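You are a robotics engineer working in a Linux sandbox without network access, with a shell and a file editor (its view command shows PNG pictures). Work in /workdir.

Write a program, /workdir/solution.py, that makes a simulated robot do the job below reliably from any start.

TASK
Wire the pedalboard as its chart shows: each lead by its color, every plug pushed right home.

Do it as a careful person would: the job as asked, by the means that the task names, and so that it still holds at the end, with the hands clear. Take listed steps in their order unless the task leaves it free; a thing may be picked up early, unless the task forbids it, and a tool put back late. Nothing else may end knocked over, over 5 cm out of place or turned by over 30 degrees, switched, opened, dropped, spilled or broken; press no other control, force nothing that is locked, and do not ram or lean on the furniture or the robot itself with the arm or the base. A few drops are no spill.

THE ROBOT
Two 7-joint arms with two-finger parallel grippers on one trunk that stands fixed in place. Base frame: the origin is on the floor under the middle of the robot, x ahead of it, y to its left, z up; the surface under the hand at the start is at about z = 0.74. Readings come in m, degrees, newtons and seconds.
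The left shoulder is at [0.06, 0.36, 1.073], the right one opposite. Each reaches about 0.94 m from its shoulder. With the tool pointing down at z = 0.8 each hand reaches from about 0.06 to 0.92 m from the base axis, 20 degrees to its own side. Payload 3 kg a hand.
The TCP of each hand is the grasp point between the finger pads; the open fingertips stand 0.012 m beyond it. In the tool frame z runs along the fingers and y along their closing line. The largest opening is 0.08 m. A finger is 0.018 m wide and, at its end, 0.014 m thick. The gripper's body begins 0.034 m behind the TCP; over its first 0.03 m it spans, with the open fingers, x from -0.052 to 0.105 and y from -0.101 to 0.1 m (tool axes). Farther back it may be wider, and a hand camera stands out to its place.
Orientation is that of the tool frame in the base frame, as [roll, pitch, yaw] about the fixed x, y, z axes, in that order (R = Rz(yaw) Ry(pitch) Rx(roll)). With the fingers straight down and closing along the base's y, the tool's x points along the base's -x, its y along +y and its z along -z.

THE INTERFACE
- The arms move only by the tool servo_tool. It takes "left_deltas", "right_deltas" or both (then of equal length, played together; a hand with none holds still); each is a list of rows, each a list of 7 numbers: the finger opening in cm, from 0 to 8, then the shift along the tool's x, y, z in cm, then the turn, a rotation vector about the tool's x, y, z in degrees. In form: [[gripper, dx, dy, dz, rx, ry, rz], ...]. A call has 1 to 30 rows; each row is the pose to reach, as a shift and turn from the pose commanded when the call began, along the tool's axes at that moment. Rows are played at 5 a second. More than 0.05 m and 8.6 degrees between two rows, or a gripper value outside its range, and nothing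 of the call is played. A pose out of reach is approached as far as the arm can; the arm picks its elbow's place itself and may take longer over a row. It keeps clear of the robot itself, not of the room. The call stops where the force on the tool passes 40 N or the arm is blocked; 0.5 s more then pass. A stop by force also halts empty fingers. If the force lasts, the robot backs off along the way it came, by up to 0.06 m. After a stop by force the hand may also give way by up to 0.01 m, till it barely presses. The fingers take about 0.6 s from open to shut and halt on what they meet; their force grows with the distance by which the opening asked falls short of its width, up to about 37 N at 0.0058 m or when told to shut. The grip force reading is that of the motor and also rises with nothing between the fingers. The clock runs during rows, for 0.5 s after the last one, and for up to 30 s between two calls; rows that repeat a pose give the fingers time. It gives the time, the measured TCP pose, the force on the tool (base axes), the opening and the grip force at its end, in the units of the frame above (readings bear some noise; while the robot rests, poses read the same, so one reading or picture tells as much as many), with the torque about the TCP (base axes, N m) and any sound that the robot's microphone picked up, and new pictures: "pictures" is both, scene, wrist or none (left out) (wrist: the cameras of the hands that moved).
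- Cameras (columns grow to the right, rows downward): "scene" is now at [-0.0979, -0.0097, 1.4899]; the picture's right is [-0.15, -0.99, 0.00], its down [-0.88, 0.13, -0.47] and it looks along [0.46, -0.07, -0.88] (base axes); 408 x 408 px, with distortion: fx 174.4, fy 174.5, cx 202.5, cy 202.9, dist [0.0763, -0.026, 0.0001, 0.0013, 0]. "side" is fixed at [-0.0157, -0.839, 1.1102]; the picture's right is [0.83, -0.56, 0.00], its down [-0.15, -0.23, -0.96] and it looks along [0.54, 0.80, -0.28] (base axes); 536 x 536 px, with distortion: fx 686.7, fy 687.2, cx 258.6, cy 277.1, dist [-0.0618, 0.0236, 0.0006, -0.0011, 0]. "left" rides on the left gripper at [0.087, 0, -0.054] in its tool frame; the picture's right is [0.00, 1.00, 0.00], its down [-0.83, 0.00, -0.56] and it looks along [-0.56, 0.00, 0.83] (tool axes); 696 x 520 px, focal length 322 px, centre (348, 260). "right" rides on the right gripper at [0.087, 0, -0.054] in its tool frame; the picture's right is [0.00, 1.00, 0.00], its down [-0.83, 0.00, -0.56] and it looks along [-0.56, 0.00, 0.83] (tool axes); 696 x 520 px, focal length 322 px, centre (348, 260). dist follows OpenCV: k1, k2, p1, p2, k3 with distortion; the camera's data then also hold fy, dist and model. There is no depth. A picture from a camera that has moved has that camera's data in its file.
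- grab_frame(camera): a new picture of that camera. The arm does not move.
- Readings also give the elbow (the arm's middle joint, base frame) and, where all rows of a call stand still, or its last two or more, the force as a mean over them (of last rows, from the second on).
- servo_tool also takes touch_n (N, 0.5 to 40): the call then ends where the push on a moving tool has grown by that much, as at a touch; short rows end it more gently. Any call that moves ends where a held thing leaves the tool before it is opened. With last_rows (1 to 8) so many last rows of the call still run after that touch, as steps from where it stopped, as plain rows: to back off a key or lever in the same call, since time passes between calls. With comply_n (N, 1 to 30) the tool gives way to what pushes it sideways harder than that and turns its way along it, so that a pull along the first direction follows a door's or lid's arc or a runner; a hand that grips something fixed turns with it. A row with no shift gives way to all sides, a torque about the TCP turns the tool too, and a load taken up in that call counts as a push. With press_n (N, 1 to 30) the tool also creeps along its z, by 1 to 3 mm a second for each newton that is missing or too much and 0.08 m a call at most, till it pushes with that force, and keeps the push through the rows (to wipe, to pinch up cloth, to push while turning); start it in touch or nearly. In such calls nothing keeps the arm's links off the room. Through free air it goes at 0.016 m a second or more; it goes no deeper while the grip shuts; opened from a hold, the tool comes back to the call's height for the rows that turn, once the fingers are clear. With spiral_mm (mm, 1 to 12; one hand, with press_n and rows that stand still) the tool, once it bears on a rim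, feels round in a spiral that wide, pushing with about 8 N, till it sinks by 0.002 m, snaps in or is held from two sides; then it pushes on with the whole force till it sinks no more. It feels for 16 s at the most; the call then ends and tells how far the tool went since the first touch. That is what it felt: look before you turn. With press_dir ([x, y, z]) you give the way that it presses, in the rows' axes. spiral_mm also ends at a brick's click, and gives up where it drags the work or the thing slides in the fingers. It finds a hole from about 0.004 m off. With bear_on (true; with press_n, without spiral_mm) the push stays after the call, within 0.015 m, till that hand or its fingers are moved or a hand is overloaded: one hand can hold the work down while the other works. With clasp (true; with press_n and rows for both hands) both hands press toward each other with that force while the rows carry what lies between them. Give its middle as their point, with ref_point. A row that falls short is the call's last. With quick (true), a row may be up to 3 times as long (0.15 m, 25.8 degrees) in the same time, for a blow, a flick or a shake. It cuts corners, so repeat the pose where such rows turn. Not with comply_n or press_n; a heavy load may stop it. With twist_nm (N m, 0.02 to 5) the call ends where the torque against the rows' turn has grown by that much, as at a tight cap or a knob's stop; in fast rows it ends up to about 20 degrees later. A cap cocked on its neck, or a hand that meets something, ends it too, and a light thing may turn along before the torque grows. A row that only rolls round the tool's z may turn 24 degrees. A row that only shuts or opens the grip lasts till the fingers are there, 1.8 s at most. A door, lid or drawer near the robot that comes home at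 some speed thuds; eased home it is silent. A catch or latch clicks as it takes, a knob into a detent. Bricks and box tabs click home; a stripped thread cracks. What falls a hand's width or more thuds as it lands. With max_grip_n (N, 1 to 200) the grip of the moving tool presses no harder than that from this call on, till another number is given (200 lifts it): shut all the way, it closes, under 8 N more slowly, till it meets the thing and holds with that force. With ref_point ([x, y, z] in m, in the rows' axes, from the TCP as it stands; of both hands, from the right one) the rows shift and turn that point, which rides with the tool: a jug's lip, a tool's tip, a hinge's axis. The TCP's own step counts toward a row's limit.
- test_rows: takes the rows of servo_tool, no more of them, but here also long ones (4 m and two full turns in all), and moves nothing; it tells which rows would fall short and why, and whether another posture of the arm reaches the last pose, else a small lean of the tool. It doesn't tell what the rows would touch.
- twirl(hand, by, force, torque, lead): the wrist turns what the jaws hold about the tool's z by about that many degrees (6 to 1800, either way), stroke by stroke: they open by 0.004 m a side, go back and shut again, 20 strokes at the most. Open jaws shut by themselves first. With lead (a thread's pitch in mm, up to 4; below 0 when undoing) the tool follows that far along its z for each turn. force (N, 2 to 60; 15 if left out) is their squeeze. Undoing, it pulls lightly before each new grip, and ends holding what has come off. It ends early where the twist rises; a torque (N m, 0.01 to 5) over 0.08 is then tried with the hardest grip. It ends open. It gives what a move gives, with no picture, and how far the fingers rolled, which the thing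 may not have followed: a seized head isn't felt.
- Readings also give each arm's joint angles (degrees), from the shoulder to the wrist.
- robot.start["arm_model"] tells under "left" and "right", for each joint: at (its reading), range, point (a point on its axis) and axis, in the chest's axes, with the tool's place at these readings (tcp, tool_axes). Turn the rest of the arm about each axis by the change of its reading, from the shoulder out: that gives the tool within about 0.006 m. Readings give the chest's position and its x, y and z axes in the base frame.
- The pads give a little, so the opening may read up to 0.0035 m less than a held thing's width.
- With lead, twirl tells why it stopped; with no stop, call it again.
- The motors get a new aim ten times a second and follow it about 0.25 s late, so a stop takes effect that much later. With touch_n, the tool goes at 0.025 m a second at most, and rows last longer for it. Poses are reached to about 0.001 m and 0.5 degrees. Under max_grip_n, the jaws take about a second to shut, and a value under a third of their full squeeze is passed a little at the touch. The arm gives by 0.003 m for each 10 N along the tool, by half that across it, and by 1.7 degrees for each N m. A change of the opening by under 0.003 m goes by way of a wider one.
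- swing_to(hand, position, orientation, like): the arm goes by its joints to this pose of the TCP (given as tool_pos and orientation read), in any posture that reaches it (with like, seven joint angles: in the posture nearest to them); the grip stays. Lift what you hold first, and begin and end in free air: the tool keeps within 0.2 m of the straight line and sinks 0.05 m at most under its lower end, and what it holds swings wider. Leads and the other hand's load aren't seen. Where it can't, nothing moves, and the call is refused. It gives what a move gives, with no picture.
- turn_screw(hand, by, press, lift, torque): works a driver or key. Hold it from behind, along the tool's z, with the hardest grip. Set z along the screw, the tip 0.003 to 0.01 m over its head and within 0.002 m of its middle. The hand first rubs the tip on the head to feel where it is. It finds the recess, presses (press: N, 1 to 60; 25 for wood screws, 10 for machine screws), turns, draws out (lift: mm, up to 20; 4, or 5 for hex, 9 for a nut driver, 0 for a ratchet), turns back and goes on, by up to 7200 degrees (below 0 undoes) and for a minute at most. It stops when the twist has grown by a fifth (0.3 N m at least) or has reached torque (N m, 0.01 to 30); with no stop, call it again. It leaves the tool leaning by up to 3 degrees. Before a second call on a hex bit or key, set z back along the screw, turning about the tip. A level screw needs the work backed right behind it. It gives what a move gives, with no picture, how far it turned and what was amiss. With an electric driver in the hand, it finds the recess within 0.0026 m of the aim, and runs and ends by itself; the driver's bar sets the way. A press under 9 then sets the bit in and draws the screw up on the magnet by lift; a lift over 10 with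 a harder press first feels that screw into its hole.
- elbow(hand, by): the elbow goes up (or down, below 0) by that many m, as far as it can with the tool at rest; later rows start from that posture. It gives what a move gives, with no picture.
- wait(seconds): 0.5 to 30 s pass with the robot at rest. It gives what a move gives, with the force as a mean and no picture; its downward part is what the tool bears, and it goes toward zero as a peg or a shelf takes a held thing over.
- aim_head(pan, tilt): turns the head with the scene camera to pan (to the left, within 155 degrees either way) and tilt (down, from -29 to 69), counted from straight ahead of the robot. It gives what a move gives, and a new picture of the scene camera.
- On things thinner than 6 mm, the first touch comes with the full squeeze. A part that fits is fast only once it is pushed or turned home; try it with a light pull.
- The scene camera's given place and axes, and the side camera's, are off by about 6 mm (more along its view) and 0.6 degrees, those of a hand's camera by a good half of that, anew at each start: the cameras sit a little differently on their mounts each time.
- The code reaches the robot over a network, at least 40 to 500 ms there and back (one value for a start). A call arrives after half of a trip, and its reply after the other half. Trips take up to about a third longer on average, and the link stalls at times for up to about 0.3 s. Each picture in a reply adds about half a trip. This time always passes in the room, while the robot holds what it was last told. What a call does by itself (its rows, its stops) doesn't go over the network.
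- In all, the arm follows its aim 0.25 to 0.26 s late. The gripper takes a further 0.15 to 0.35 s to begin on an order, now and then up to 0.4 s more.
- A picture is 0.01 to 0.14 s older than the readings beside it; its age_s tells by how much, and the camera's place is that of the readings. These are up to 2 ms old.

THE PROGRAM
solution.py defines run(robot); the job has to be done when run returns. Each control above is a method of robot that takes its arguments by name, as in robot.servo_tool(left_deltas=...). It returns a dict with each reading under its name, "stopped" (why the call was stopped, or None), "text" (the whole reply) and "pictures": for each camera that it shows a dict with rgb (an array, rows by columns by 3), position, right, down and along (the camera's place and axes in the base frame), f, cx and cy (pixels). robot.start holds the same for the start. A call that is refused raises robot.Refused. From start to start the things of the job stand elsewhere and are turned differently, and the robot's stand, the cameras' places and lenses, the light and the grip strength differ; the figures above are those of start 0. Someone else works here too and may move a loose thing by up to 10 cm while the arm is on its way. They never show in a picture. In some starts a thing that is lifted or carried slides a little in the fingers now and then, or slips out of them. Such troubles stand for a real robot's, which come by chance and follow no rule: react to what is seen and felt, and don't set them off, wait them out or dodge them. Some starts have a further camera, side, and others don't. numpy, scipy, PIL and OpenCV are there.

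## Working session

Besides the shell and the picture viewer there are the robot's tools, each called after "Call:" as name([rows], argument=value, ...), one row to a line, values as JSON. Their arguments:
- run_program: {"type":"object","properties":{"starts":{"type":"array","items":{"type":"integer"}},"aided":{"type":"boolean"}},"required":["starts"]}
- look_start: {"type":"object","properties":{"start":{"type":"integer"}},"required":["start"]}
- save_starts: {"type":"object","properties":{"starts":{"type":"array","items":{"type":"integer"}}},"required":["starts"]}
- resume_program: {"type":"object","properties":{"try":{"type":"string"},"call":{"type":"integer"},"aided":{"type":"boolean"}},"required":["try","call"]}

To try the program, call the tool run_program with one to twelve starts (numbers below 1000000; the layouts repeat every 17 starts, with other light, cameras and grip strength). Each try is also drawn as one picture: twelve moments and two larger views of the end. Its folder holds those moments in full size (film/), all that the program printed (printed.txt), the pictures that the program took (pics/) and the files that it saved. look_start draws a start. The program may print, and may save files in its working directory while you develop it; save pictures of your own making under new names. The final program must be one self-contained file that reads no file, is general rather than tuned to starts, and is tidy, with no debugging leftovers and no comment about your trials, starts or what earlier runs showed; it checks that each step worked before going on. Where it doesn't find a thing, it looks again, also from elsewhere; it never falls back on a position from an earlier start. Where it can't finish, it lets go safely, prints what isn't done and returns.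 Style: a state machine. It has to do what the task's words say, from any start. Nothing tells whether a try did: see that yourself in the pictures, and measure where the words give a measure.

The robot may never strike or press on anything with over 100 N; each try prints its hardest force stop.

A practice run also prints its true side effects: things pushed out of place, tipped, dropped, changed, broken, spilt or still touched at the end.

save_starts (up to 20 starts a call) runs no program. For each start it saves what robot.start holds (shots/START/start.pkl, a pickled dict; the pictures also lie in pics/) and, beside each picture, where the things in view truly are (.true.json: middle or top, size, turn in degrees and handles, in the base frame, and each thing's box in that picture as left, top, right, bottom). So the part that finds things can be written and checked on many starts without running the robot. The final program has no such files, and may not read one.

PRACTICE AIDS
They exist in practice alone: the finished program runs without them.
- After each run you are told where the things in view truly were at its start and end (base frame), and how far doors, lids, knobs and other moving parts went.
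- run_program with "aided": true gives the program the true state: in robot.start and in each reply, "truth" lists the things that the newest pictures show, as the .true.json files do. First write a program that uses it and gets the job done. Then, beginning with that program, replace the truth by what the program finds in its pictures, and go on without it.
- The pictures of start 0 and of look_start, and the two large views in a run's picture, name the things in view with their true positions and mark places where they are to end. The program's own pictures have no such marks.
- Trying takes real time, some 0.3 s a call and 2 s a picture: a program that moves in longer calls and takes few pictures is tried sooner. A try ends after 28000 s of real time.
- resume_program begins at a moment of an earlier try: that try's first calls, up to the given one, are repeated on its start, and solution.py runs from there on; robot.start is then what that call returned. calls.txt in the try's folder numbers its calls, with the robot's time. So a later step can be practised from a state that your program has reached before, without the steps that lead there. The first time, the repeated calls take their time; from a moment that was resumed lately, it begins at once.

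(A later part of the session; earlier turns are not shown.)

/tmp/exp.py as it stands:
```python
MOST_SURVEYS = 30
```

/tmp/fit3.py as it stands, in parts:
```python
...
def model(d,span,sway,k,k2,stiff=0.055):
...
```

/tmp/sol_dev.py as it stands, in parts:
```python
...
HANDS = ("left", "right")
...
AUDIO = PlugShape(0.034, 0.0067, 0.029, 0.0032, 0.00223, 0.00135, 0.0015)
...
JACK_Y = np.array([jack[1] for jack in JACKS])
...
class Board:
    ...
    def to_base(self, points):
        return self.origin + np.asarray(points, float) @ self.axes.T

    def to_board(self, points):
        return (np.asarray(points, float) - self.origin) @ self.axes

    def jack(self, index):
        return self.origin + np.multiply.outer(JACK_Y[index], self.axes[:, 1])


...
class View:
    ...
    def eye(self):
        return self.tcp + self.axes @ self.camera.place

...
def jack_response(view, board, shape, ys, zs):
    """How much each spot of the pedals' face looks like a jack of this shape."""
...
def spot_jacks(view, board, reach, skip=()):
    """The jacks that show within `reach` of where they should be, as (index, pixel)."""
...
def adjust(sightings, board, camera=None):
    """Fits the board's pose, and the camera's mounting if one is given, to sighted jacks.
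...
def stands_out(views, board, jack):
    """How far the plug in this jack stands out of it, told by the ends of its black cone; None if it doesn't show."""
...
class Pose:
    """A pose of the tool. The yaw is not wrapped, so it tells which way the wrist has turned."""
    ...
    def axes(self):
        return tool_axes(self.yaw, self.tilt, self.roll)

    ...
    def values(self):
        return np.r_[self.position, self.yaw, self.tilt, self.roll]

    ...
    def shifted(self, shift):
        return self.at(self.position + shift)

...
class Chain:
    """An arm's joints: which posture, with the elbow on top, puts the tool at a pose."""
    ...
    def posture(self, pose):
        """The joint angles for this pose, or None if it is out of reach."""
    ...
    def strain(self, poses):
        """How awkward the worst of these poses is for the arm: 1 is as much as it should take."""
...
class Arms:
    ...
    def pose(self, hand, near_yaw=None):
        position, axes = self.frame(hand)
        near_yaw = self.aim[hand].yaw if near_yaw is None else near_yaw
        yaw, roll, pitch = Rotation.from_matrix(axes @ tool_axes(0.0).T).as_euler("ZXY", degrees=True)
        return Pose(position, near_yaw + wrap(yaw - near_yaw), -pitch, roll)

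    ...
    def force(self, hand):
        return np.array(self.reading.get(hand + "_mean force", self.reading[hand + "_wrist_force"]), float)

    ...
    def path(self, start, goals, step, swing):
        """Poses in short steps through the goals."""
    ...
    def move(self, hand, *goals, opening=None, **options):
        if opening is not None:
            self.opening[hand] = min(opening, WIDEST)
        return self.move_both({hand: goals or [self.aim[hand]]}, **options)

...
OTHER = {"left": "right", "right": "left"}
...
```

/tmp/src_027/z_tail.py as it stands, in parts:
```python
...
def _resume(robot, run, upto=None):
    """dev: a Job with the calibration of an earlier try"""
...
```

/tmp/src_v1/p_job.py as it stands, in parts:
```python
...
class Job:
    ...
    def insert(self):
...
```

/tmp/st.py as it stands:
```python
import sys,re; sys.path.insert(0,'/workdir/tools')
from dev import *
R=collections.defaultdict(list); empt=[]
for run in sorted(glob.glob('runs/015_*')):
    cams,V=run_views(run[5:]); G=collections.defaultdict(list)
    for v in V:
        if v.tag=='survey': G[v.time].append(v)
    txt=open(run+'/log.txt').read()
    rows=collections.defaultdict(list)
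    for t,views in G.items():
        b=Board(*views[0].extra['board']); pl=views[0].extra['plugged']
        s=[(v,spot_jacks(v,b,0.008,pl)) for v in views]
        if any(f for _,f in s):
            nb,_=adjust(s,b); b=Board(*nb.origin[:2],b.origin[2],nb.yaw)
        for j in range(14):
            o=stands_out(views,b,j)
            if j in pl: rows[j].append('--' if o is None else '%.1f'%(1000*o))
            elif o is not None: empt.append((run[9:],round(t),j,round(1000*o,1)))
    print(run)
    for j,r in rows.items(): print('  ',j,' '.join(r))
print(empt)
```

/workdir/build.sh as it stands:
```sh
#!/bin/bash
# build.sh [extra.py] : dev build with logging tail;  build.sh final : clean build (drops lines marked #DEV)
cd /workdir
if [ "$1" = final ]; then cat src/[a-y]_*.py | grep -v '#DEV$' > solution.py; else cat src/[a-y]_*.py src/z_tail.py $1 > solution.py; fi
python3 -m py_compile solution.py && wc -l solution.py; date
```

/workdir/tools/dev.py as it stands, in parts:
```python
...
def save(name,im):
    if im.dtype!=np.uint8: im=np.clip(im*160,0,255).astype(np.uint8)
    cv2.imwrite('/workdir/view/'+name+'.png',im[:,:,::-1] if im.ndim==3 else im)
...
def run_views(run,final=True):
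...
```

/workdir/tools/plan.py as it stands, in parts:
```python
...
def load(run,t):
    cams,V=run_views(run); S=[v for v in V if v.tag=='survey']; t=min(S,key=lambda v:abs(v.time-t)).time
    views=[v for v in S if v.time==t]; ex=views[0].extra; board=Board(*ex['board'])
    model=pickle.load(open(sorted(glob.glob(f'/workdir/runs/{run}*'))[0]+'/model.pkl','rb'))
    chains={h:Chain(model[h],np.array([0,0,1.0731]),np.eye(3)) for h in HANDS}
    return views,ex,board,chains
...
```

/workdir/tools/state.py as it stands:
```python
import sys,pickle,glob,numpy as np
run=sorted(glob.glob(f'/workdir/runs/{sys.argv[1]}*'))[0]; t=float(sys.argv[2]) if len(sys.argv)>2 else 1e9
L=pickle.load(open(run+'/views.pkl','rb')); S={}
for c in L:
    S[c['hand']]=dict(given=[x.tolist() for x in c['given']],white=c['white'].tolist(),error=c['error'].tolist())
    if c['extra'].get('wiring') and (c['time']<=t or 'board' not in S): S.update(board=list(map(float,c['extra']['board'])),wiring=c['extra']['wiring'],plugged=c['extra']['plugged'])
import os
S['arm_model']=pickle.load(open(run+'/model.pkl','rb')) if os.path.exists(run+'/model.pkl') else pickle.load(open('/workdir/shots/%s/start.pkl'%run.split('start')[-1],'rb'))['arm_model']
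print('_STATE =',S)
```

View /workdir/view/a.png

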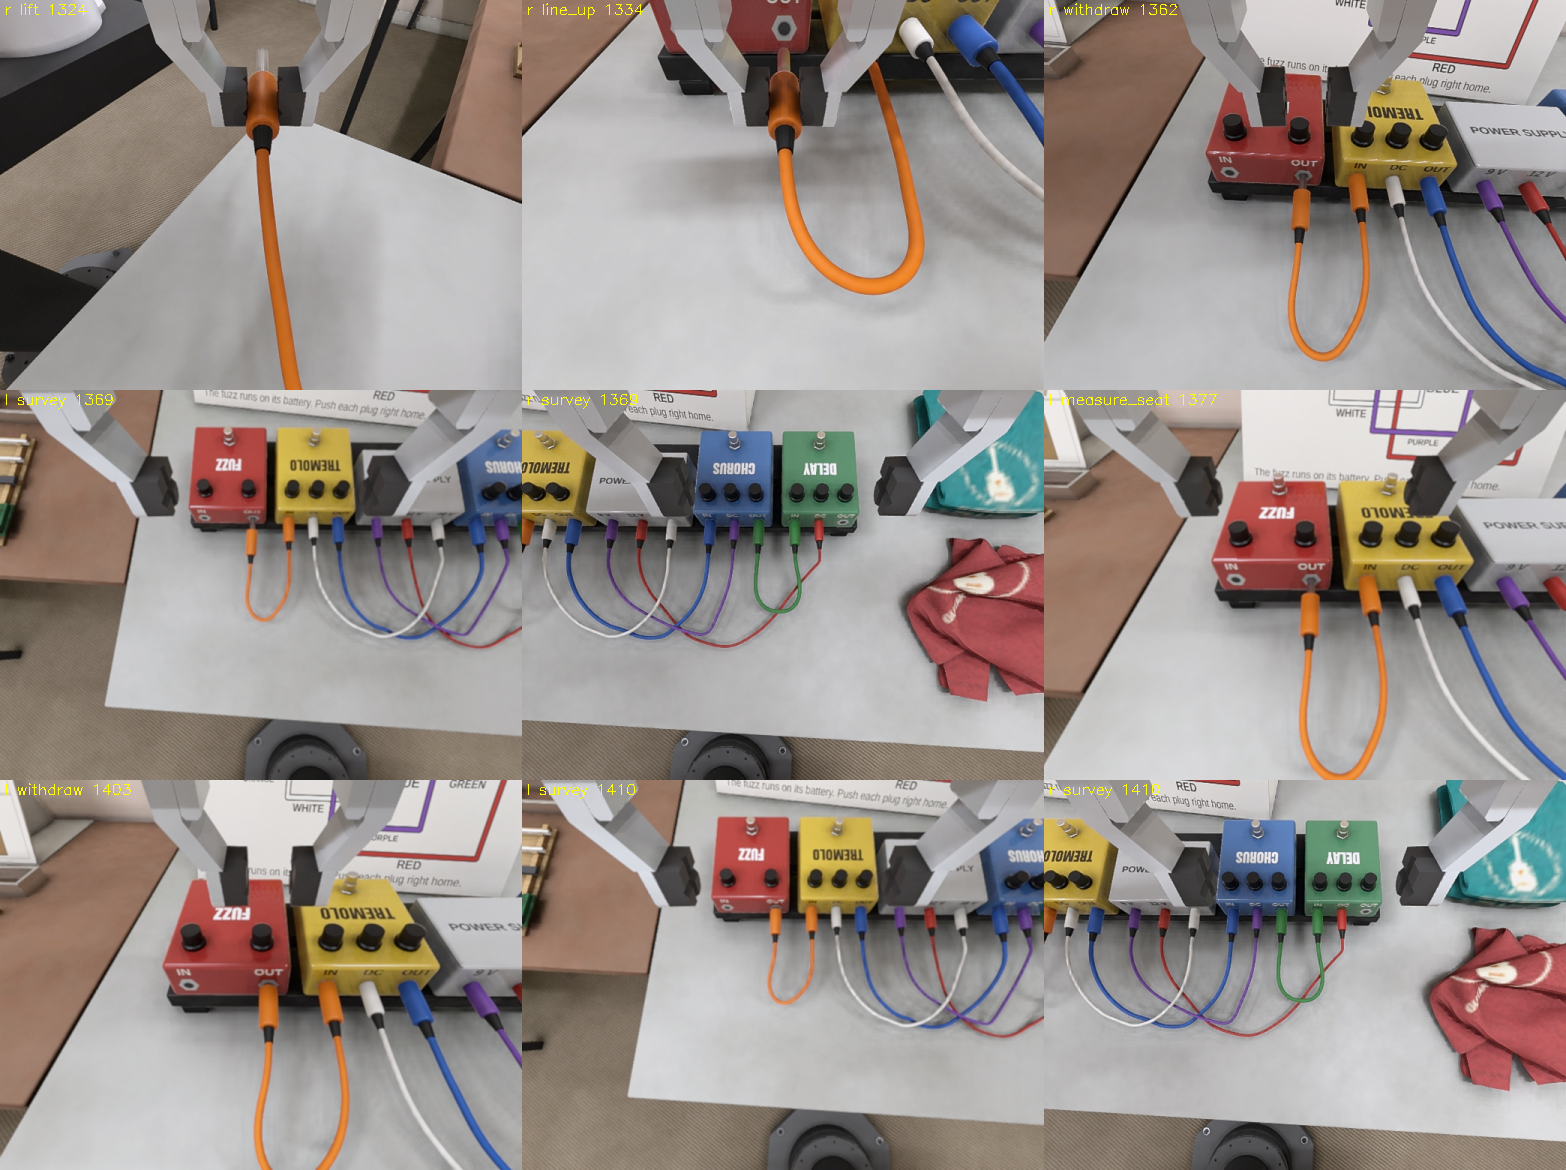

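```bash
cd /workdir; cat > /tmp/z.py <<'E'
import sys; sys.path.insert(0,'/workdir/tools')
from dev import *
cams,V=run_views('028_start104')
v=[v for v in V if v.tag=='withdraw'][-1]
im=np.clip(255*(v.image/1.4)**.8,0,255).astype(np.uint8)[::-1,::-1]
im=cv2.resize(im[220:380,280:560],None,fx=4,fy=4,interpolation=cv2.INTER_CUBIC)
save('a',im)
E
python3 /tmp/z.py
python3 tools/state.py 028_start104 1335 > /tmp/st.py
cat > /tmp/exp_j.py <<'E'
def run(robot):
    j = _resume(robot, None)
    a = j.arms; hand = 'right'
    a.opening[hand] = 0.0
    n = j.board.axes[:, 0]
    def show(tag):
        r = a.reading
        print(tag, 'pos', j.board.to_board(a.pose(hand).position) * 1000, a.pose(hand).values[3:], 'F', a.force(hand) @ j.board.axes, 'J', np.round(r['right_joint angles'], 1), 'elbow', np.round(np.array(r['right_elbow']) * 1000), r.get('stopped'), r.get('heard'))
    show('start')
    print('left', robot.start['left_tool_pos'], robot.start['left_elbow'])
    print('model', a.chains[hand].posture(a.pose(hand)), a.chains[hand].strain([a.pose(hand)]), np.degrees(a.chains[hand].limits))
    goal = a.aim[hand].shifted(0.0186 * n)
    print('goal', a.chains[hand].posture(goal), a.chains[hand].strain([goal]))
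    rows = a.rows(hand, a.path(a.aim[hand], [goal], 0.0015, 8))
    print(robot.test_rows(right_deltas=rows)['text'])
    for k in range(9):
        ok = a.move(hand, a.aim[hand].shifted(0.0015 * n), rest=1, touch_n=30.0)
        show('step %d %s' % (k, ok))
        if not ok: print(a.reading['text']); break
    robot.grab_frame(camera='scene'); robot.grab_frame(camera='right')
E
cat /tmp/st.py /tmp/exp_j.py > /tmp/exp_r.py; ./build.sh /tmp/exp_r.py
```

```text
2299 solution.py
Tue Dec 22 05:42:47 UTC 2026
```

View /workdir/view/a.png

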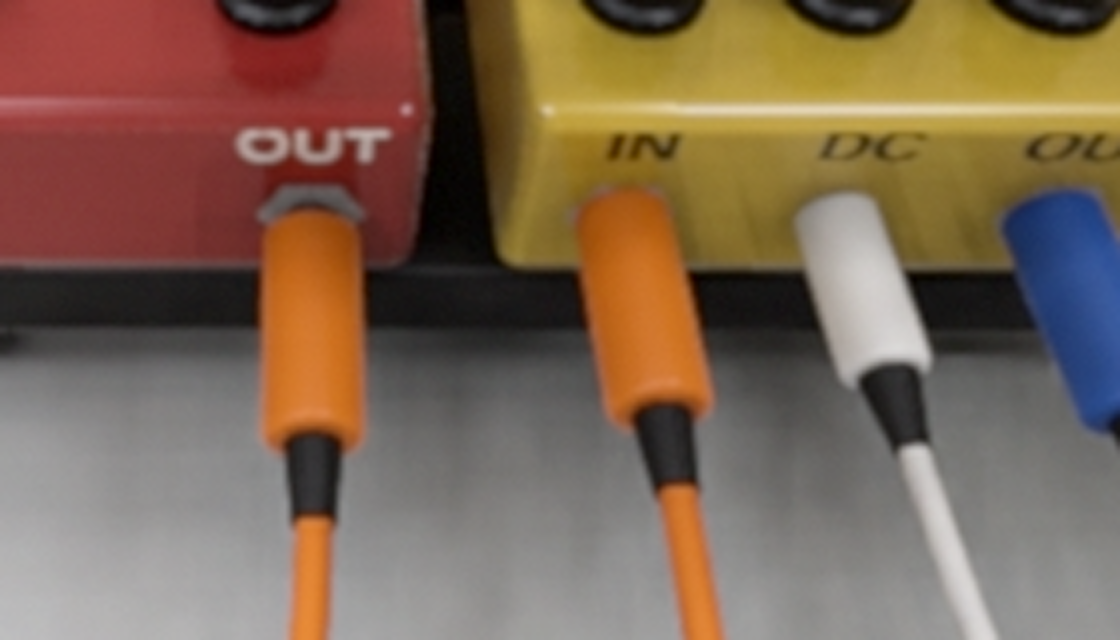

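Call:
resume_program(try="028_start104", call=392)

```text
start 104: the program ran to its end; ended at 1360 s after 14 calls; force stops 0; side effects: none; picture: runs/029_start104/film.png
truly, at the start (base frame, m): orange lead middle [0.421, 0.204, 0.744]; orange plug middle [0.42, 0.328, 0.747], turned 1.0 degrees; orange plug middle [0.421, 0.079, 0.747], turned 179.0 degrees; white lead middle [0.488, -0.001, 0.743]; white plug middle [0.477, 0.17, 0.745], turned -177.0 degrees; white plug middle [0.5, -0.172, 0.745], turned 5.0 degrees; blue lead middle [0.53, 0.124, 0.744]; blue plug middle [0.499, 0.311, 0.747], turned 10.0 degrees; blue plug middle [0.56, -0.063, 0.747], turned -172.0 degrees; red lead middle [0.57, -0.034, 0.743]; red plug middle [0.539, 0.17, 0.745], turned -172.0 degrees; red plug middle [0.604, -0.237, 0.745], turned 4.0 degrees; green lead middle [0.567, 0.156, 0.744]; green plug middle [0.568, 0.281, 0.747], turned 179.0 degrees; green plug middle [0.567, 0.032, 0.747], turned 0.0 degrees; purple lead middle [0.55, 0.023, 0.747]
truly, at the end (base frame, m): orange lead middle [0.532, 0.206, 0.763]; orange plug middle [0.477, 0.31, 0.747], turned 12.0 degrees; orange plug middle [0.635, 0.165, 0.786], turned -88.0 degrees; white lead middle [0.522, 0.053, 0.756]; white plug middle [0.51, 0.203, 0.748], turned -78.0 degrees; white plug middle [0.638, -0.022, 0.786], turned 96.0 degrees; blue lead middle [0.512, 0.074, 0.745]; blue plug middle [0.516, -0.114, 0.747], turned 5.0 degrees; blue plug middle [0.481, 0.26, 0.747], turned -165.0 degrees; red lead middle [0.566, -0.051, 0.743]; red plug middle [0.499, 0.142, 0.746], turned -159.0 degrees; red plug middle [0.609, -0.253, 0.746], turned 21.0 degrees; green lead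 middle [0.572, -0.163, 0.778]; green plug middle [0.654, -0.177, 0.786], turned -86.0 degrees; green plug middle [0.639, -0.133, 0.786], turned -88.0 degrees; purple lead middle [0.544, -0.015, 0.753]
start pos [-31.3 194.5  16.9] [ 3.3 -1.  -0.1] F [-0.1  0.1  0.3] J [ 53.2  69.7 -15.   47.7  16.2  65.   37.4] elbow [ 268. -116. 1107.] None None
left [0.3999, 0.7001, 1.0402] [0.0801, 0.3813, 1.396]
model [46.  68.7  0.1 48.2  0.5 64.  42.5] 0.7097390972635008 [[-158.  158.]
 [ -93.   93.]
 [-158.  158.]
 [  12.  168.]
 [-158.  158.]
 [ -27.  173.]
 [-203.  113.]]
goal [45.1 80.3  0.2 26.7  0.4 73.6 41.7] 1.2209769394729744
every row is in reach
step 0 True pos [-29.9 194.9  17.1] [ 3.3 -1.  -0.1] F [-0.4  0.3 -0.1] J [ 53.   70.3 -15.   46.5  16.2  65.5  37.5] elbow [ 273. -115. 1105.] None None
step 1 True pos [-28.1 195.2  17.2] [ 3.3 -1.  -0.1] F [ 0.3 -0.3 -0.3] J [ 52.7  71.1 -14.9  45.1  16.1  66.1  37.6] elbow [ 274. -112. 1100.] None None
step 2 True pos [-26.2 194.3  17.3] [ 3.3 -1.  -0.1] F [0.1 0.4 0. ] J [ 52.4  71.4 -14.9  44.4  16.1  66.5  37.5] elbow [ 274. -115. 1097.] None None
step 3 True pos [-25.6 195.2  17.4] [ 3.3 -1.  -0.1] F [ 1.2  0.3 -0.5] J [ 52.2  72.2 -14.8  42.9  16.   67.2  37.7] elbow [ 273. -118. 1092.] None None
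step 4 True pos [-23.7 194.7  16.8] [ 3.3 -1.  -0.1] F [-1.   0.6  1.1] J [ 52.   72.8 -14.8  41.9  16.   67.5  37.7] elbow [ 276. -116. 1091.] None None
step 5 True pos [-22.2 195.2  17. ] [ 3.3 -1.  -0.1] F [-0.3 -0.7 -0.9] J [ 51.6  73.7 -14.8  40.1  15.9  68.3  37.9] elbow [ 277. -121. 1083.] None None
step 6 True pos [-20.7 195.6  16.7] [ 3.3 -1.  -0.1] F [ 0.1 -0.2  0.6] J [ 51.3  74.8 -14.7  38.1  15.9  69.2  38.1] elbow [ 279. -120. 1081.] None None
step 7 True pos [-19.6 194.4  16.6] [ 3.3 -1.  -0.1] F [-0.1  0.2 -0.1] J [ 51.1  74.9 -14.7  37.9  15.8  69.3  38. ] elbow [ 282. -122. 1080.] None None
step 8 True pos [-17.6 194.5  17.6] [ 3.3 -1.  -0.1] F [-0.1  0.4 -0.1] J [ 50.6  76.2 -14.6  35.3  15.7  70.5  38.2] elbow [ 284. -121. 1071.] None None
```

```bash
cd /workdir; cat src/b_board.py; cat src/n_grasps.py
```

```text
# ---------------------------------------------------------------- finding the board

def locate_pedals(views):
    """The board's rough pose from the row of coloured pedal tops, or None."""
    step = 0.005
    xs, ys = np.arange(0.25, 1.05, step), np.arange(-0.7, 0.7, step)
    points = grid(xs, ys, [TABLE_Z + JACK_HEIGHT + PEDAL_TOP])[:, :, 0]
    samples = [view.sample(points) for view in views]
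    seen = np.maximum(sum(shown.astype(np.float32) for _, shown in samples), 1)
    maps = {}
    for colour, _ in PEDALS:
        share = sum(colour_share(image, colour) * shown for image, shown in samples) / seen
        maps[colour] = 2.0 * cv2.blur(share, (27, 19)) - 1.5 * cv2.blur(share, (39, 31))
    best = (0.0, None)
    for yaw in np.arange(-40.0, 40.1, 1.0):
        score = 0.0
        for colour, y in PEDALS:
            shift = turn("z", yaw) @ [0.05, y, 0.0] / step
            score = score + ndimage.shift(maps[colour], -shift[:2], order=1)
        i, j = np.unravel_index(score.argmax(), score.shape)
        if score[i, j] > best[0]:
            best = (score[i, j], Board(xs[i], ys[j], TABLE_Z + JACK_HEIGHT, yaw))
    return best[1] if best[0] > 1.6 else None


def jack_pattern(shape, step):
    """A jack as it looks from the front: a dark hole in a light nut, or in a dark one."""
    half = int(round((0.006 if shape is AUDIO else 0.0072) / step))
    a, b = np.mgrid[-half:half + 1, -half:half + 1] * step
    radius = np.hypot(a, b)
    if shape is AUDIO:
        pattern = ramp(radius, 0.0031, 0.0041)
    else:
        pattern = 0.45 * ramp(radius, 0.0025, 0.0033) + 0.55 * ramp(radius, 0.0043, 0.0053)
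    return pattern.astype(np.float32)


def jack_response(view, board, shape, ys, zs):
    """How much each spot of the pedals' face looks like a jack of this shape."""
    step = abs(ys[1] - ys[0])
    pattern = jack_pattern(shape, step)
    half = len(pattern) // 2
    pad = lambda v: np.linspace(v[0] - half * step, v[-1] + half * step, len(v) + 2 * half)
    image, shown = view.sample(board.to_base(grid([0.0], pad(ys), pad(zs))[0]))
    light = image.mean(-1) if shape is AUDIO else image.max(-1)
    response = cv2.matchTemplate(light, pattern, cv2.TM_CCOEFF_NORMED)
    whole = cv2.erode(shown.astype(np.uint8), np.ones(pattern.shape, np.uint8))
    return response * whole[half:-half, half:-half]


def match_row(view, board):
    """Shifts and turns a rough board pose until its row of jacks lies on those in the picture."""
    step = 0.0008
    ys, zs = np.arange(-0.32, 0.32, step), np.arange(-0.08, 0.06, step)
    maps = {}
    for shape in (AUDIO, DC):
        response = ramp(jack_response(view, board, shape, ys, zs), 0.5, 0.85)
        maps[shape] = cv2.GaussianBlur(cv2.dilate(response, np.ones((3, 3))), (0, 0), 1.2)
    moves = grid(np.arange(-0.05, 0.0501, 0.002), np.arange(-0.026, 0.0261, 0.0013), np.arange(-6, 6.1, 0.25))
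    moves = moves.reshape(len(moves), -1, 3)
    eye = board.to_board(view.eye)
    score = 0.0
    for _, y, shape in JACKS:
        yaw = np.radians(moves[..., 2])
        x, y = moves[..., 0] - y * np.sin(yaw), moves[..., 1] + y * np.cos(yaw)
        along = eye[0] / (eye[0] - x)
        rows = (eye[1] + along * (y - eye[1]) - ys[0]) / step
        columns = (eye[2] * (1 - along) - zs[0]) / step
        score = score + lookup(maps[shape], np.stack([columns, rows], -1))
    x, y, yaw = moves[np.unravel_index(score.argmax(), score.shape)]
    return Board(*board.to_base([x, y, 0.0]), board.yaw + yaw), float(score.max())


def spot_jacks(view, board, reach, skip=()):
    """The jacks that show within `reach` of where they should be, as (index, pixel)."""
    step = 0.00025
    offsets = np.arange(-reach, reach + step / 2, step)
    found = []
    for index, (_, y, shape) in enumerate(JACKS):
        sight = board.jack(index) - view.eye
        if index in skip or np.linalg.norm(sight) > 0.36 or unit(sight) @ board.axes[:, 0] < 0.4:
            continue
        response = jack_response(view, board, shape, y + offsets, offsets)
        i, j = np.unravel_index(response.argmax(), response.shape)
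        if response[i, j] < 0.75 or not (0 < i < len(offsets) - 1 and 0 < j < len(offsets) - 1):
            continue
        across, down = response[i - 1:i + 2, j], response[i, j - 1:j + 2]
        if min(across.min(), down.min()) > 0:
            spot = [0.0, y + offsets[i] + step * vertex(across), offsets[j] + step * vertex(down)]
            found.append((index, view.project(board.to_base(spot))))
    return found


def vertex(three):
    """Where a parabola through three values peaks, from the middle one."""
    bend = three[0] - 2 * three[1] + three[2]
    return float(np.clip(0.5 * (three[0] - three[2]) / bend, -1, 1)) if bend < 0 else 0.0


def adjust(sightings, board, camera=None):
    """Fits the board's pose, and the camera's mounting if one is given, to sighted jacks.

    Returns the board and the median miss in pixels.
    """
    sightings = [(view, [i for i, _ in found], np.array([p for _, p in found])) for view, found in sightings if found]
    start = np.r_[board.origin, np.radians(board.yaw)]
    spread = np.array([0.02, 0.02, 0.004, 0.05] if camera else [0.004, 0.004, 0.0003, 0.006])
    if camera:
        start, spread = np.r_[start, np.zeros(6)], np.r_[spread, [0.004] * 3, [0.008] * 3]

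    def misses(x):
        values = start + x * spread
        if camera:
            camera.correct(values[4:])
        trial = Board(*values[:3], np.degrees(values[3]))
        return trial, np.vstack([view.project(trial.jack(index)) - pixels for view, index, pixels in sightings])

    fit = least_squares(lambda x: np.r_[misses(x)[1].ravel() / 0.3, x], np.zeros(len(start)), loss="soft_l1")
    board, miss = misses(fit.x)
    return board, float(np.median(np.linalg.norm(miss, axis=1)))



# ---------------------------------------------------------------- choosing a grasp

FINGER_TIP = 0.012
FINGER_HALF_WIDTH = 0.009
FINGER_THICKNESS = 0.014
TIPS_ABOVE = 0.001
SKEWS = (0, -12, 12, -24, 24, -34, 34, -43, 43, -51, 51, -58, 58, -64, 64)
TILTS = (4.0, 14.0, 24.0)

# Half the depth, half the width and the place along the tool's z of the gripper's bevelled ends.
HAND_ENDS = ((0.015, 0.093, -0.034), (0.015, 0.096, -0.036), (0.016, 0.099, -0.039), (0.017, 0.101, -0.042), (0.02, 0.102, -0.047), (0.02, 0.102, -0.054))


@functools.lru_cache
def hand_points(opening):
    """Points on the underside of the hand and its camera, in the tool frame."""
    inner, outer = opening / 2, opening / 2 + FINGER_THICKNESS
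    parts = [grid([-0.009, 0.009], [-outer, -inner, inner, outer], [FINGER_TIP, -0.008]),
             grid([-0.009, 0.009], [-outer - 0.014, outer + 0.014], [-0.026]),
             grid([-0.015, 0.015], np.linspace(-0.088, 0.088, 19), [-0.034]),
             grid([-0.022, 0.022], np.linspace(-0.102, 0.102, 21), [-0.048, -0.065]),
             *(grid(np.linspace(-x, x, 7), [-y, y], [z]) for x, y, z in HAND_ENDS),
             grid([-0.052, -0.03], [-0.02, 0.0, 0.02], [-0.04, -0.06]),
             grid([0.092], [-0.016, 0.0, 0.016], [-0.046]),
             grid([0.114], [-0.016, 0.0, 0.016], [-0.062])]
    return np.vstack([part.reshape(-1, 3) for part in parts])


def clearance(board, plugged, pose, opening):
    """The least distance from the hand to the pedals, their knobs and the plugs in their jacks."""
    boxes = [(-0.006, 0.15, -0.285, 0.285, -0.016), (0.0, 0.13, -0.275, 0.275, PEDAL_TOP),
             (0.014, 0.13, 0.07, 0.275, KNOB_TOP), (0.014, 0.13, -0.275, -0.07, KNOB_TOP)]
    for index in plugged:
        _, y, shape = JACKS[index]
        for length, radius in ((shape.body, shape.radius), (shape.body + shape.cone, shape.cone_radius)):
            boxes.append((-length, 0.0, y - radius, y + radius, radius))
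    x0, x1, y0, y1, top = np.array(boxes).T
    x, y, z = board.to_board(pose.position + hand_points(round(opening, 3)) @ pose.axes.T).T[..., None]
    gaps = np.stack([np.maximum(x0 - x, x - x1), np.maximum(y0 - y, y - y1), z - top])
    return float((np.linalg.norm(np.maximum(gaps, 0.0), axis=0) + np.minimum(gaps.max(0), 0.0)).min())


@dataclass(frozen=True)
class Grasp:
    """Where the fingers go down: round a plug's "body", its "cable" or a "seated" plug, or shut, to "rake".

    They meet the lead at `point`, so far `behind` the plug's middle; `skew` is the angle by
    which the lead runs to their left there.
    """
    kind: str
    plug: Plug
    point: np.ndarray
    pose: Pose
    opening: float
    behind: float = 0.0
    skew: float = 0.0
    cost: float = 0.0

    def like(self, other):
        return (self.kind == other.kind and np.linalg.norm(self.point - other.point) < 0.01
                and abs(wrap(self.pose.yaw - other.pose.yaw)) < 15)

    def turned(self, angle):
        return replace(self, plug=replace(self.plug, yaw=self.plug.yaw + angle), pose=replace(self.pose, yaw=self.pose.yaw + angle))


def grasp_pose(board, point, yaw, tilt, above=TIPS_ABOVE):
    """The pose that has this point well on the pads, with the fingertips at least so far above the table."""
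    pose = Pose(point, yaw, tilt)
    fingers = pose.axes[:, 2]
    table_z = board.origin[2] - JACK_HEIGHT + 0.0007
    lowest = table_z + above + FINGER_TIP * abs(fingers[2]) + FINGER_HALF_WIDTH * abs(pose.axes[2, 0])
    return pose.at(point - max(0.004, (lowest - point[2]) / abs(fingers[2])) * fingers)


def seated_grasp(board, colour, jack, out):
    """The grasp of a plug that stands so far out of this jack. If that is None, the plug has no score, since it didn't show."""
    shape = LEAD_SHAPE[colour]
    centre = board.to_base([SINKS_IN - shape.body / 2 - (out or 0.0), JACK_Y[jack], 0.0])
    plug = Plug(colour, centre, board.yaw, score=float(out is not None))
    point = plug.along(-0.003)
    return Grasp("seated", plug, point, grasp_pose(board, point, plug.yaw, TILTS[0]), 2 * shape.radius + 0.005, 0.003)


def straddle(shape, behind, skew):
    """The least opening that lets the fingers down beside a lead which lies skew between them."""
    half = shape.body / 2
    spots = np.arange(-behind - 0.06, half + shape.pin, 0.001)
    radii = np.select([spots > half, spots > -half, spots > -half - shape.cone],
                      [shape.pin_radius, shape.radius, shape.cone_radius], shape.cable_radius + 0.001)
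    outline = np.column_stack([np.tile(spots + behind, 2), np.r_[radii, -radii]]) @ turn("z", skew)[:2, :2].T
    return 2 * np.abs(outline[np.abs(outline[:, 0]) < FINGER_HALF_WIDTH + 0.0015, 1]).max()


class Grasps:
    """The ways to get hold of one plug, each with a cost for what may go wrong."""

    def __init__(self, plug, table):
        self.plug, self.table = plug, table
        self.obstacles = table.obstacles(plug)

    def in_the_way(self, point, yaw, opening):
        """How surely each layer of obstacles lies between the open fingers, and how surely beneath them."""
        sides = np.arange(0.00075, opening / 2 + FINGER_THICKNESS + 0.001, 0.0015)
        spots = grid(np.r_[-sides, sides], np.arange(-0.0105, 0.011, 0.0015), [0.0])[:, :, 0]
        areas = self.table.at(self.obstacles, point + spots[..., [1, 0, 2]] @ turn("z", yaw).T).sum(1)
        inner = np.abs(spots[:, 0, 0]) < opening / 2 - 0.0005
        return ramp(areas[inner].sum(0), 2.0, 9.0), ramp(areas[~inner].sum(0), 2.0, 9.0)

    def knock(self, point, skew):
        """What it costs that the plug swings round as the fingers shut and turn the lead straight at this point."""
        plug, table = self.plug, self.table
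        spots = plug.along(np.arange(-plug.shape.body, plug.shape.body / 2 + plug.shape.pin + 0.004, 0.003)) - point
        swept = point + np.array([spots @ turn("z", -share * skew).T for share in np.linspace(0.1, 1.1, 12)])
        return float(np.max(table.at(self.obstacles, swept)[..., 0] * (1.0 + 6.0 * ramp(table.at(table.margin, swept), 0.08, 0.04))))

    def fit(self, grasp, lean=0.0, above=TIPS_ABOVE):
        """The grasp at the least tilt that keeps the hand off the board; nothing if there is none."""
        board, plugged = self.table.board, self.table.plugged
        fits = []
        for tilt in TILTS:
            pose = grasp_pose(board, grasp.point, grasp.pose.yaw, np.clip(tilt + lean, -15.0, TILTS[-1]), above if tilt == TILTS[0] else TIPS_ABOVE)
            room = clearance(board, plugged, pose, grasp.opening)
            if room >= 0.003:
                extra = (0.03 if above == TIPS_ABOVE else 0.1) * (tilt - TILTS[0]) + 100 * max(0.0, 0.009 - room)
                fits.append(replace(grasp, pose=pose, cost=float(grasp.cost + extra)))
            if room > 0.009:
                break
        return sorted(fits, key=lambda fit: fit.cost)[:1]

    def of_body(self):
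        plug, shape = self.plug, self.plug.shape
        if not plug.score:
            return []
        top = grid(np.linspace(-0.002, 0.002, 3), np.arange(-shape.body / 2 - 0.006, shape.body / 2, 0.001), [0.0])[:, :, 0]
        covered = self.table.at(self.obstacles, plug.centre + top[..., [1, 0, 2]] @ turn("z", plug.yaw).T)[..., 1].sum()
        options = []
        for skew, shift, spare in itertools.product(SKEWS, (0.0, -0.004, 0.004), (0.007, 0.004, 0.0025)):
            behind = 0.002 + shift - 0.004 * (skew / 60) ** 2
            cost = abs(skew) / 25 + 60 * abs(shift) + 0.005 / spare - 0.7 + 5.0 * ramp(covered, 3.0, 7.0)
            opening = straddle(shape, behind, skew) + 2 * spare
            if opening > WIDEST or (options and cost > min(grasp.cost for grasp in options) + 3.5):
                continue
            point, yaw = plug.along(-behind), plug.yaw - skew
            between, beneath = self.in_the_way(point, yaw, opening)
            if max(between[0], beneath[0]) == 0:
                lying = max(between[1], beneath[1])
                cost += (1.5 if shape is AUDIO else 2.5) * lying + 6.0 * between[2] + 2.5 * beneath[2] + self.knock(point, skew)
                grasp = Grasp("body", plug, point, Pose(point, yaw), opening, behind, skew, cost)
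                options += self.fit(grasp, plug.pitch * np.cos(np.radians(skew)), 0.0037 if lying > 0.5 else TIPS_ABOVE)
        return options

    def on_cable(self, cable):
        """For spots of the cable that lie low: how far behind the plug's middle, the point, and the way to the plug."""
        plug, board = self.plug, self.table.board
        jacks = [board.jack(index) for index, colour in self.table.plugged.items() if colour == plug.colour]
        for index in range(3, min(len(cable) - 2, 29), 2):
            yaw = plug.yaw + wrap(bearing(cable[index - 2] - cable[index + 2]) - plug.yaw)
            if all(np.linalg.norm((cable[index] - jack)[:2]) > (0.17 if plug.shape is AUDIO else 0.14) for jack in jacks):
                yield plug.shape.body / 2 + plug.shape.cone + index * TRACE_STEP, cable[index], yaw

    def of_cable(self, cable):
        plug, options = self.plug, []
        for (behind, point, yaw), skew, spare in itertools.product(self.on_cable(cable), (0, -30, 30, -51, 51), (0.006, 0.0035)):
            opening = straddle(plug.shape, behind, skew) + 2 * spare
            between, beneath = self.in_the_way(point, yaw - skew, opening)
            if opening <= WIDEST and max(*between[:2], *beneath[:2]) < 0.3:
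                cost = 3.5 + 12 * behind + abs(skew) / 25 + 0.004 / spare + 6.0 * between[2] + 2.5 * beneath[2] + self.knock(point, skew)
                options += self.fit(Grasp("cable", plug, point, Pose(point, yaw - skew), opening, behind, skew, cost))
        return options

    def rakes(self, cable):
        board, options = self.table.board, []
        for behind, point, yaw in itertools.islice(self.on_cable(cable), 5):
            x, y, z = board.to_board(point)
            if x > -0.075 and abs(np.sin(np.radians(yaw - board.yaw))) > 0.7:
                start, ahead = board.to_base([min(x + 0.014, -0.016), y, z]), yaw + wrap(board.yaw - yaw)
                pose = grasp_pose(board, start, ahead, TILTS[-1])
                _, beneath = self.in_the_way(start, ahead, 0.0)
                if beneath[0] == 0 and clearance(board, self.table.plugged, pose, 0.0) > 0.003:
                    cost = 4.0 + 12 * behind + 2.0 * beneath[1] + 4.0 * beneath[2]
                    options.append(Grasp("rake", self.plug, point, pose, 0.0, behind, 0.0, cost))
        return options
```

```bash
cd /workdir; ./build.sh /tmp/exp.py; cat tools/dev.py; cat /tmp/r4.py; for r in 024 025 026 027 028; do echo $r $(cat runs/${r}_*/log.txt | grep -c 'jacks \[\[.*\], \[') $(cat runs/${r}_*/log.txt | grep -c 'jacks \[\[\], \[\|\], \[\]\]'); done; grep -h 'jacks \[\[\], \[\|\], \[\]\]' runs/02[4-8]_*/log.txt | head -30
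```

```text
2279 solution.py
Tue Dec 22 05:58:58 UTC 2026
import sys,glob,pickle,json,time
import numpy as np
src=''.join(open(f).read() for f in sorted(glob.glob('/workdir/src/[a-y]_*.py')))
tail=open('/workdir/src/z_tail.py').read(); src+='\nnp.set_printoptions(precision=1, suppress=True, linewidth=200)\nQUIET=[False]\ndef dev(*a):\n    if not QUIET[0]: print(*a)\n'+tail[tail.index('def plug_text'):tail.index('_move_both = ')]
open('/tmp/sol_dev.py','w').write(src); sys.path.insert(0,'/tmp')
from sol_dev import *
def old_views(path):
    L=pickle.load(open(path,'rb')); cams={}; V=[]
    for c in L:
        h=c['hand']
        if h not in cams: cams[h]=Camera(c,*c['tcp'])
        v=View(cams[h],c['rgb'],*c['tcp'],c['width']); v.hand=h; V.append(v)
    return cams,V
def save(name,im):
    if im.dtype!=np.uint8: im=np.clip(im*160,0,255).astype(np.uint8)
    cv2.imwrite('/workdir/view/'+name+'.png',im[:,:,::-1] if im.ndim==3 else im)
def tile(ims,cols):
    H=max(i.shape[0] for i in ims);W=max(i.shape[1] for i in ims)
    ims=[np.pad(i,((0,H-i.shape[0]),(0,W-i.shape[1]),(0,0))) for i in ims]
    while len(ims)%cols: ims.append(ims[0]*0)
    return np.vstack([np.hstack(ims[i:i+cols]) for i in range(0,len(ims),cols)])
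def run_views(run,final=True):
    run=sorted(glob.glob(f'/workdir/runs/{run}*'),key=len)[0]
    L=pickle.load(open(run+'/views.pkl','rb')); files={}
    for f in glob.glob(run+'/pics/*.png'):
        if f.endswith(('left.png','right.png')):
            im=np.ascontiguousarray(cv2.imread(f)[:,:,::-1]); files[int(im.sum())]=(f,im)
    cams={};V=[]
    for c in L:
        h=c['hand']
        if h not in cams:
            k=Camera.__new__(Camera); k.f=322.4; k.centre=np.array([347.5,259.5]); k.given_place,k.given_axes=c['given']; k.white=c['white']; k.correct(c['error']); cams[h]=k
        if final: cams[h].white=c['white']; cams[h].correct(c['error'])
    for c in L:
        f,im=files[c['sum']]
        v=View(cams[c['hand']],im,c['tcp'],c['axes'],c['opening']); v.hand=c['hand']; v.tag=c['tag']; v.file=f; v.time=c['time']; v.extra=c.get('extra',{}); V.append(v)
    return cams,V
def draw_plug(im,v,p,col=(0,255,255),k=1):
    a,b=v.project(np.array([p.root,p.tip]))*k
    cv2.line(im,tuple(map(int,a)),tuple(map(int,b)),col,1); cv2.circle(im,tuple(map(int,b)),3,col,1)
def held_pose(v,held):
    a,d,p=held; c=v.tcp+v.axes@[-a,0,d]; ax=v.axes@np.array([-np.cos(np.radians(p)),0,-np.sin(np.radians(p))]); return c,ax
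def zoom(v,shape,c,ax,k=5,half=(34,60),gain=None,col=(0,255,255)):
    u=v.project(c+ax*0.002); x0,y0=int(u[0])-half[0],int(u[1])-half[1]-8
    im=np.pad(v.rgb,((200,200),(200,200),(0,0)))[y0+200:y0+2*half[1]+200,x0+200:x0+2*half[0]+200].astype(np.float32)/v.camera.white
    im=np.clip(255*(im/1.2)**.7,0,255).astype(np.uint8)
    im=cv2.resize(im,None,fx=k,fy=k,interpolation=cv2.INTER_CUBIC)
    n=unit(np.cross(ax,UP)); m=np.cross(ax,n); t=np.linspace(0,2*np.pi,24)[:,None]; h=shape.body/2
    for s,r in ((h,shape.radius),(-h,shape.radius),(-h,shape.cone_radius),(-h-shape.cone,shape.cable_radius),(h+shape.pin,shape.pin_radius)):
        for p in (v.project(c+s*ax+r*(np.cos(t)*n+np.sin(t)*m))-[x0,y0]+.5)*k: cv2.circle(im,(int(p[0]),int(p[1])),1,col,-1)
    return np.ascontiguousarray(im[::-1,::-1])
import sys; sys.path.insert(0,'/workdir/tools')
from plan import *
for run in ('026_start68','024_start81','026_start71','024_start69','024_start76'):
    views,ex,board,chains=load(run,50); print(run,board.origin*1000,board.yaw)
    for j in (1,2,3,4,8,9,10,11,12):
        sh=JACKS[j][2]; far=0.03+sh.pin+sh.body/2+0.002-0.012
        print(j,{h[0]:[round(float(chains[h].strain([p])),2) for p in (at_jack(board,j,0),at_jack(board,j,0.04),at_jack(board,j,far),at_jack(board,j,far).at_height(CARRY_Z),at_jack(board,j,0.06).at_height(CARRY_Z))] for h in HANDS})
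024 160 0
025 0 0
026 196 0
027 152 0
028 152 2
   jacks [[], [13]] 0.01 [-0.6  1.7 -0. ] -0.02
   jacks [[], [13]] 0.00 [ 0.5 -0.4  0. ] 0.01cat: 'runs/025_*/log.txt': No such file or directory
cat: 'runs/025_*/log.txt': No such file or directory
```

```bash
cd /workdir; cat tools/plan.py | head -30; cat > /tmp/w.py <<'E'
import sys; sys.path.insert(0,'/workdir/tools')
from dev import *
cams,V=run_views('028_start104')
S=[v for v in V if v.tag=='survey'][-6:]
for a,b in zip(S[::2],S[1::2]):
    board=Board(*a.extra['board']); pl=a.extra['plugged']
    s=[(v,spot_jacks(v,board,0.008,pl) or spot_jacks(v,board,0.02,pl)) for v in (a,b)]
    nb,miss=adjust(s,board); nb=Board(*nb.origin[:2],board.origin[2],nb.yaw)
    print(a.time,[[i for i,_ in f] for _,f in s],miss,(nb.origin-board.origin)*1000,nb.yaw-board.yaw, board.to_board(nb.jack(0))*1000)
    print({j:(lambda o: o and round(1000*o,1))(stands_out([a,b],nb,j)) for j in pl})
    for v in (a,b): print(v.hand, board.to_board(v.eye)*1000)
# second-best responses
res=[]
for run in ('028_start104','028_start105','028_start106','028_start107','028_start111','027_start68','027_start85','027_start99'):
    cams,V=run_views(run)
    for v in [v for v in V if v.tag=='survey'][-2:]:
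        board=Board(*v.extra['board']); j=0 if v.hand=='left' else 13
        off=np.arange(-0.03,0.0301,0.00025)
        r=jack_response(v,board,AUDIO,JACK_Y[j]+off,off)
        i,k=np.unravel_index(r.argmax(),r.shape); top=r.max()
        r[max(i-20,0):i+20,max(k-20,0):k+20]=0
        out=[]
        for R in (0.016,0.02,0.03):
            m=(np.abs(off)<=R); rr=r[np.ix_(m,m)]; out.append(round(float(rr.max()),2))
        print(run,v.hand,round(float(top),2),off[i]*1000,off[k]*1000,out)
E
python3 /tmp/w.py
cat > /tmp/el.py <<'E'
import sys,re; sys.path.insert(0,'/workdir/tools')
from plan import *
for run in sorted(glob.glob('/workdir/runs/02[678]_*')):
    name=run.split('/')[-1]
    L=pickle.load(open(run+'/views.pkl','rb')); model=pickle.load(open(run+'/model.pkl','rb'))
    chains={h:Chain(model[h],np.array([0,0,1.0731]),np.eye(3)) for h in HANDS}
    out=[]
    for c in L:
        if c['tag']=='line_up':
            board=Board(*c['extra']['board']); j=c['extra']['jack']
            e={}
            for h in HANDS:
                q=chains[h].posture(Pose(board.to_base([-0.012,JACK_Y[j],0.007]),board.yaw,2.0)); e[h]=0 if q is None else q[3]
            if e[c['hand']]<65: out.append('%s%d:%.0f/%.0f'%(c['hand'][0],j,e[c['hand']],e[OTHER[c['hand']]]))
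    print(name,int(name.split('start')[1])%17,np.round(board.origin[:2]*1000),round(board.yaw),*out)
E
python3 /tmp/el.py
```

```text
"""plan.py RUN t [t ...]: plans offline from the survey at that time and draws the maps"""
import sys; sys.path.insert(0,'/workdir/tools')
from dev import *
from maps import ortho
def load(run,t):
    cams,V=run_views(run); S=[v for v in V if v.tag=='survey']; t=min(S,key=lambda v:abs(v.time-t)).time
    views=[v for v in S if v.time==t]; ex=views[0].extra; board=Board(*ex['board'])
    model=pickle.load(open(sorted(glob.glob(f'/workdir/runs/{run}*'))[0]+'/model.pkl','rb'))
    chains={h:Chain(model[h],np.array([0,0,1.0731]),np.eye(3)) for h in HANDS}
    return views,ex,board,chains
def draw(table,views,errand=None,step=0.0014):
    im=np.ascontiguousarray(ortho(views,table.board,step))
    P=lambda p:(lambda q:(int((0.38-q[1])/step),int((0.03-q[0])/step)))(table.board.to_board(p))
    pts=table.board.to_base(grid(np.arange(0.03,-0.30,-step),np.arange(0.38,-0.40,-step),[0.])[:,:,0])
    m=table.at(table.margin,pts); im[np.abs(m)<0.001]=(255,0,255)
    if table.raised:
        r=table.at(np.max(list(table.raised.values()),0),pts)>0.5; im[r]=im[r]//2+np.uint8([120,120,0])
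    for p in itertools.chain(*table.plugs.values()):
        cv2.line(im,P(p.root),P(p.tip),(0,255,255),1)
        for q in table.cable_of(p)[::2]: cv2.circle(im,P(q),0,(0,0,0),-1)
    if errand:
        g=errand.grasp
        for s in (-1,1):
            c=[g.pose.position+turn('z',g.pose.yaw)@[x,s*(g.opening/2+y),0] for x,y in((-.009,0),(.009,0),(.009,.014),(-.009,.014))]
            cv2.polylines(im,[np.array([P(q) for q in c])],True,(255,0,0),1)
    return im
if __name__=='__main__':
    ims=[]
    for a in [x for x in sys.argv[1:] if x!="q"]:
        run,t=a.split(':'); views,ex,board,chains=load(run,float(t)); t0=time.time()
1294.5 [[0, 1], [13]] 0.11582988820706953 [-0.1  0.2  0. ] 0.07908715319367943 [ -0.4 256.2   0. ]
{10: -0.5, 11: -0.5, 12: 0.8, 6: 0.8, 8: 0.0, 4: -0.2, 9: 0.8, 5: 1.0, 7: 0.8, 3: 1.0, 2: -0.7}
left [-144.4  182.4  283.3]
right [-144.8 -180.6  284.2]
1369.2 [[0], [13]] 0.3688933137493403 [1.9 1.5 0. ] -0.5537444166456389 [  4.4 257.4   0. ]
{10: -0.2, 11: -0.2, 12: 0.8, 6: 0.3, 8: 0.0, 4: -0.5, 9: 1.0, 5: 0.5, 7: 1.0, 3: 0.5, 2: -1.0, 1: 17.5}
left [-144.4  182.5  282.9]
right [-145.2 -178.9  284.3]
1410.1 [[0], [13]] 0.26677701265400666 [ 2.8 -0.5  0. ] -0.48754495847028023 [  5.  255.3   0. ]
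{10: -0.5, 11: -0.5, 12: 0.8, 6: 1.3, 8: -0.2, 4: 0.0, 9: 0.8, 5: 1.3, 7: 0.5, 3: 1.0, 2: -0.2, 1: 3.8}
left [-144.4  182.2  282.5]
right [-145.4 -179.4  284.8]
028_start104 left 0.83 -3.499999999999975 9.250000000000036 [0.45, 0.5, 0.6]
028_start104 right 0.91 -0.24999999999997247 1.0000000000000286 [0.46, 0.57, 0.57]
028_start105 left 0.88 0.250000000000028 0.5000000000000282 [0.57, 0.58, 0.58]
028_start105 right 0.87 -0.4999999999999727 2.7755575615628914e-14 [0.51, 0.52, 0.66]
028_start106 left 0.89 -0.24999999999997247 2.7755575615628914e-14 [0.45, 0.51, 0.51]
028_start106 right 0.87 0.5000000000000282 0.250000000000028 [0.49, 0.49, 0.61]
028_start107 left 0.89 2.7755575615628914e-14 0.250000000000028 [0.44, 0.53, 0.53]
028_start107 right 0.9 2.7755575615628914e-14 2.7755575615628914e-14 [0.51, 0.55, 0.58]
028_start111 left 0.87 0.250000000000028 0.5000000000000282 [0.45, 0.6, 0.6]
028_start111 right 0.89 -0.4999999999999727 1.2500000000000289 [0.49, 0.62, 0.62]
027_start68 left 0.89 0.250000000000028 2.7755575615628914e-14 [0.47, 0.56, 0.56]
027_start68 right 0.91 0.5000000000000282 -0.7499999999999729 [0.49, 0.57, 0.57]
027_start85 left 0.85 -0.7499999999999729 0.5000000000000282 [0.5, 0.59, 0.59]
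027_start85 right 0.89 0.5000000000000282 3.750000000000031 [0.48, 0.57, 0.57]
027_start99 left 0.88 2.7755575615628914e-14 1.2500000000000289 [0.46, 0.58, 0.58]
027_start99 right 0.9 0.250000000000028 2.2500000000000298 [0.46, 0.54, 0.63]
026_start68 0 [532. -94.] -4 l11:55/146
026_start71 3 [541.  67.] 1 r1:60/142
026_start72 4 [619. -78.] -1
026_start73 5 [678.  47.] 5 r3:50/110
026_start75 7 [615.  29.] -5 r1:27/122
026_start77 9 [611.  82.] -5
026_start82 14 [622.  93.] -9
026_start83 15 [543.  48.] 1
026_start91 6 [563.  -8.] 5 l12:57/132
026_start95 10 [635. 128.] -2
027_start100 15 [543.  47.] 0
027_start101 16 [663. -25.] -4 l12:0/119 l9:65/111
027_start68 0 [533. -93.] -4 l11:55/146
027_start82 14 [621.  94.] -9
027_start83 15 [543.  48.] 0
027_start85 0 [532. -94.] -4 l11:55/146
027_start86 1 [569. -31.] 9 l11:53/128
027_start93 8 [512. -15.] 8
027_start98 13 [522. -73.] -5
027_start99 14 [622.  94.] -9
028_start104 2 [650.  17.] 3 r1:41/120
028_start105 3 [540.  68.] 0 r1:60/142
028_start106 4 [620. -79.] 0
028_start107 5 [678.  48.] 5 r3:50/110
028_start108 6 [563.  -8.] 5 l12:57/132
028_start109 7 [614.  30.] -5
028_start111 9 [610.  83.] -6
028_start112 10 [635. 129.] -2
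028_start113 11 [ 632. -111.] -4 l9:34/124
028_start114 12 [603.  12.] 3
```

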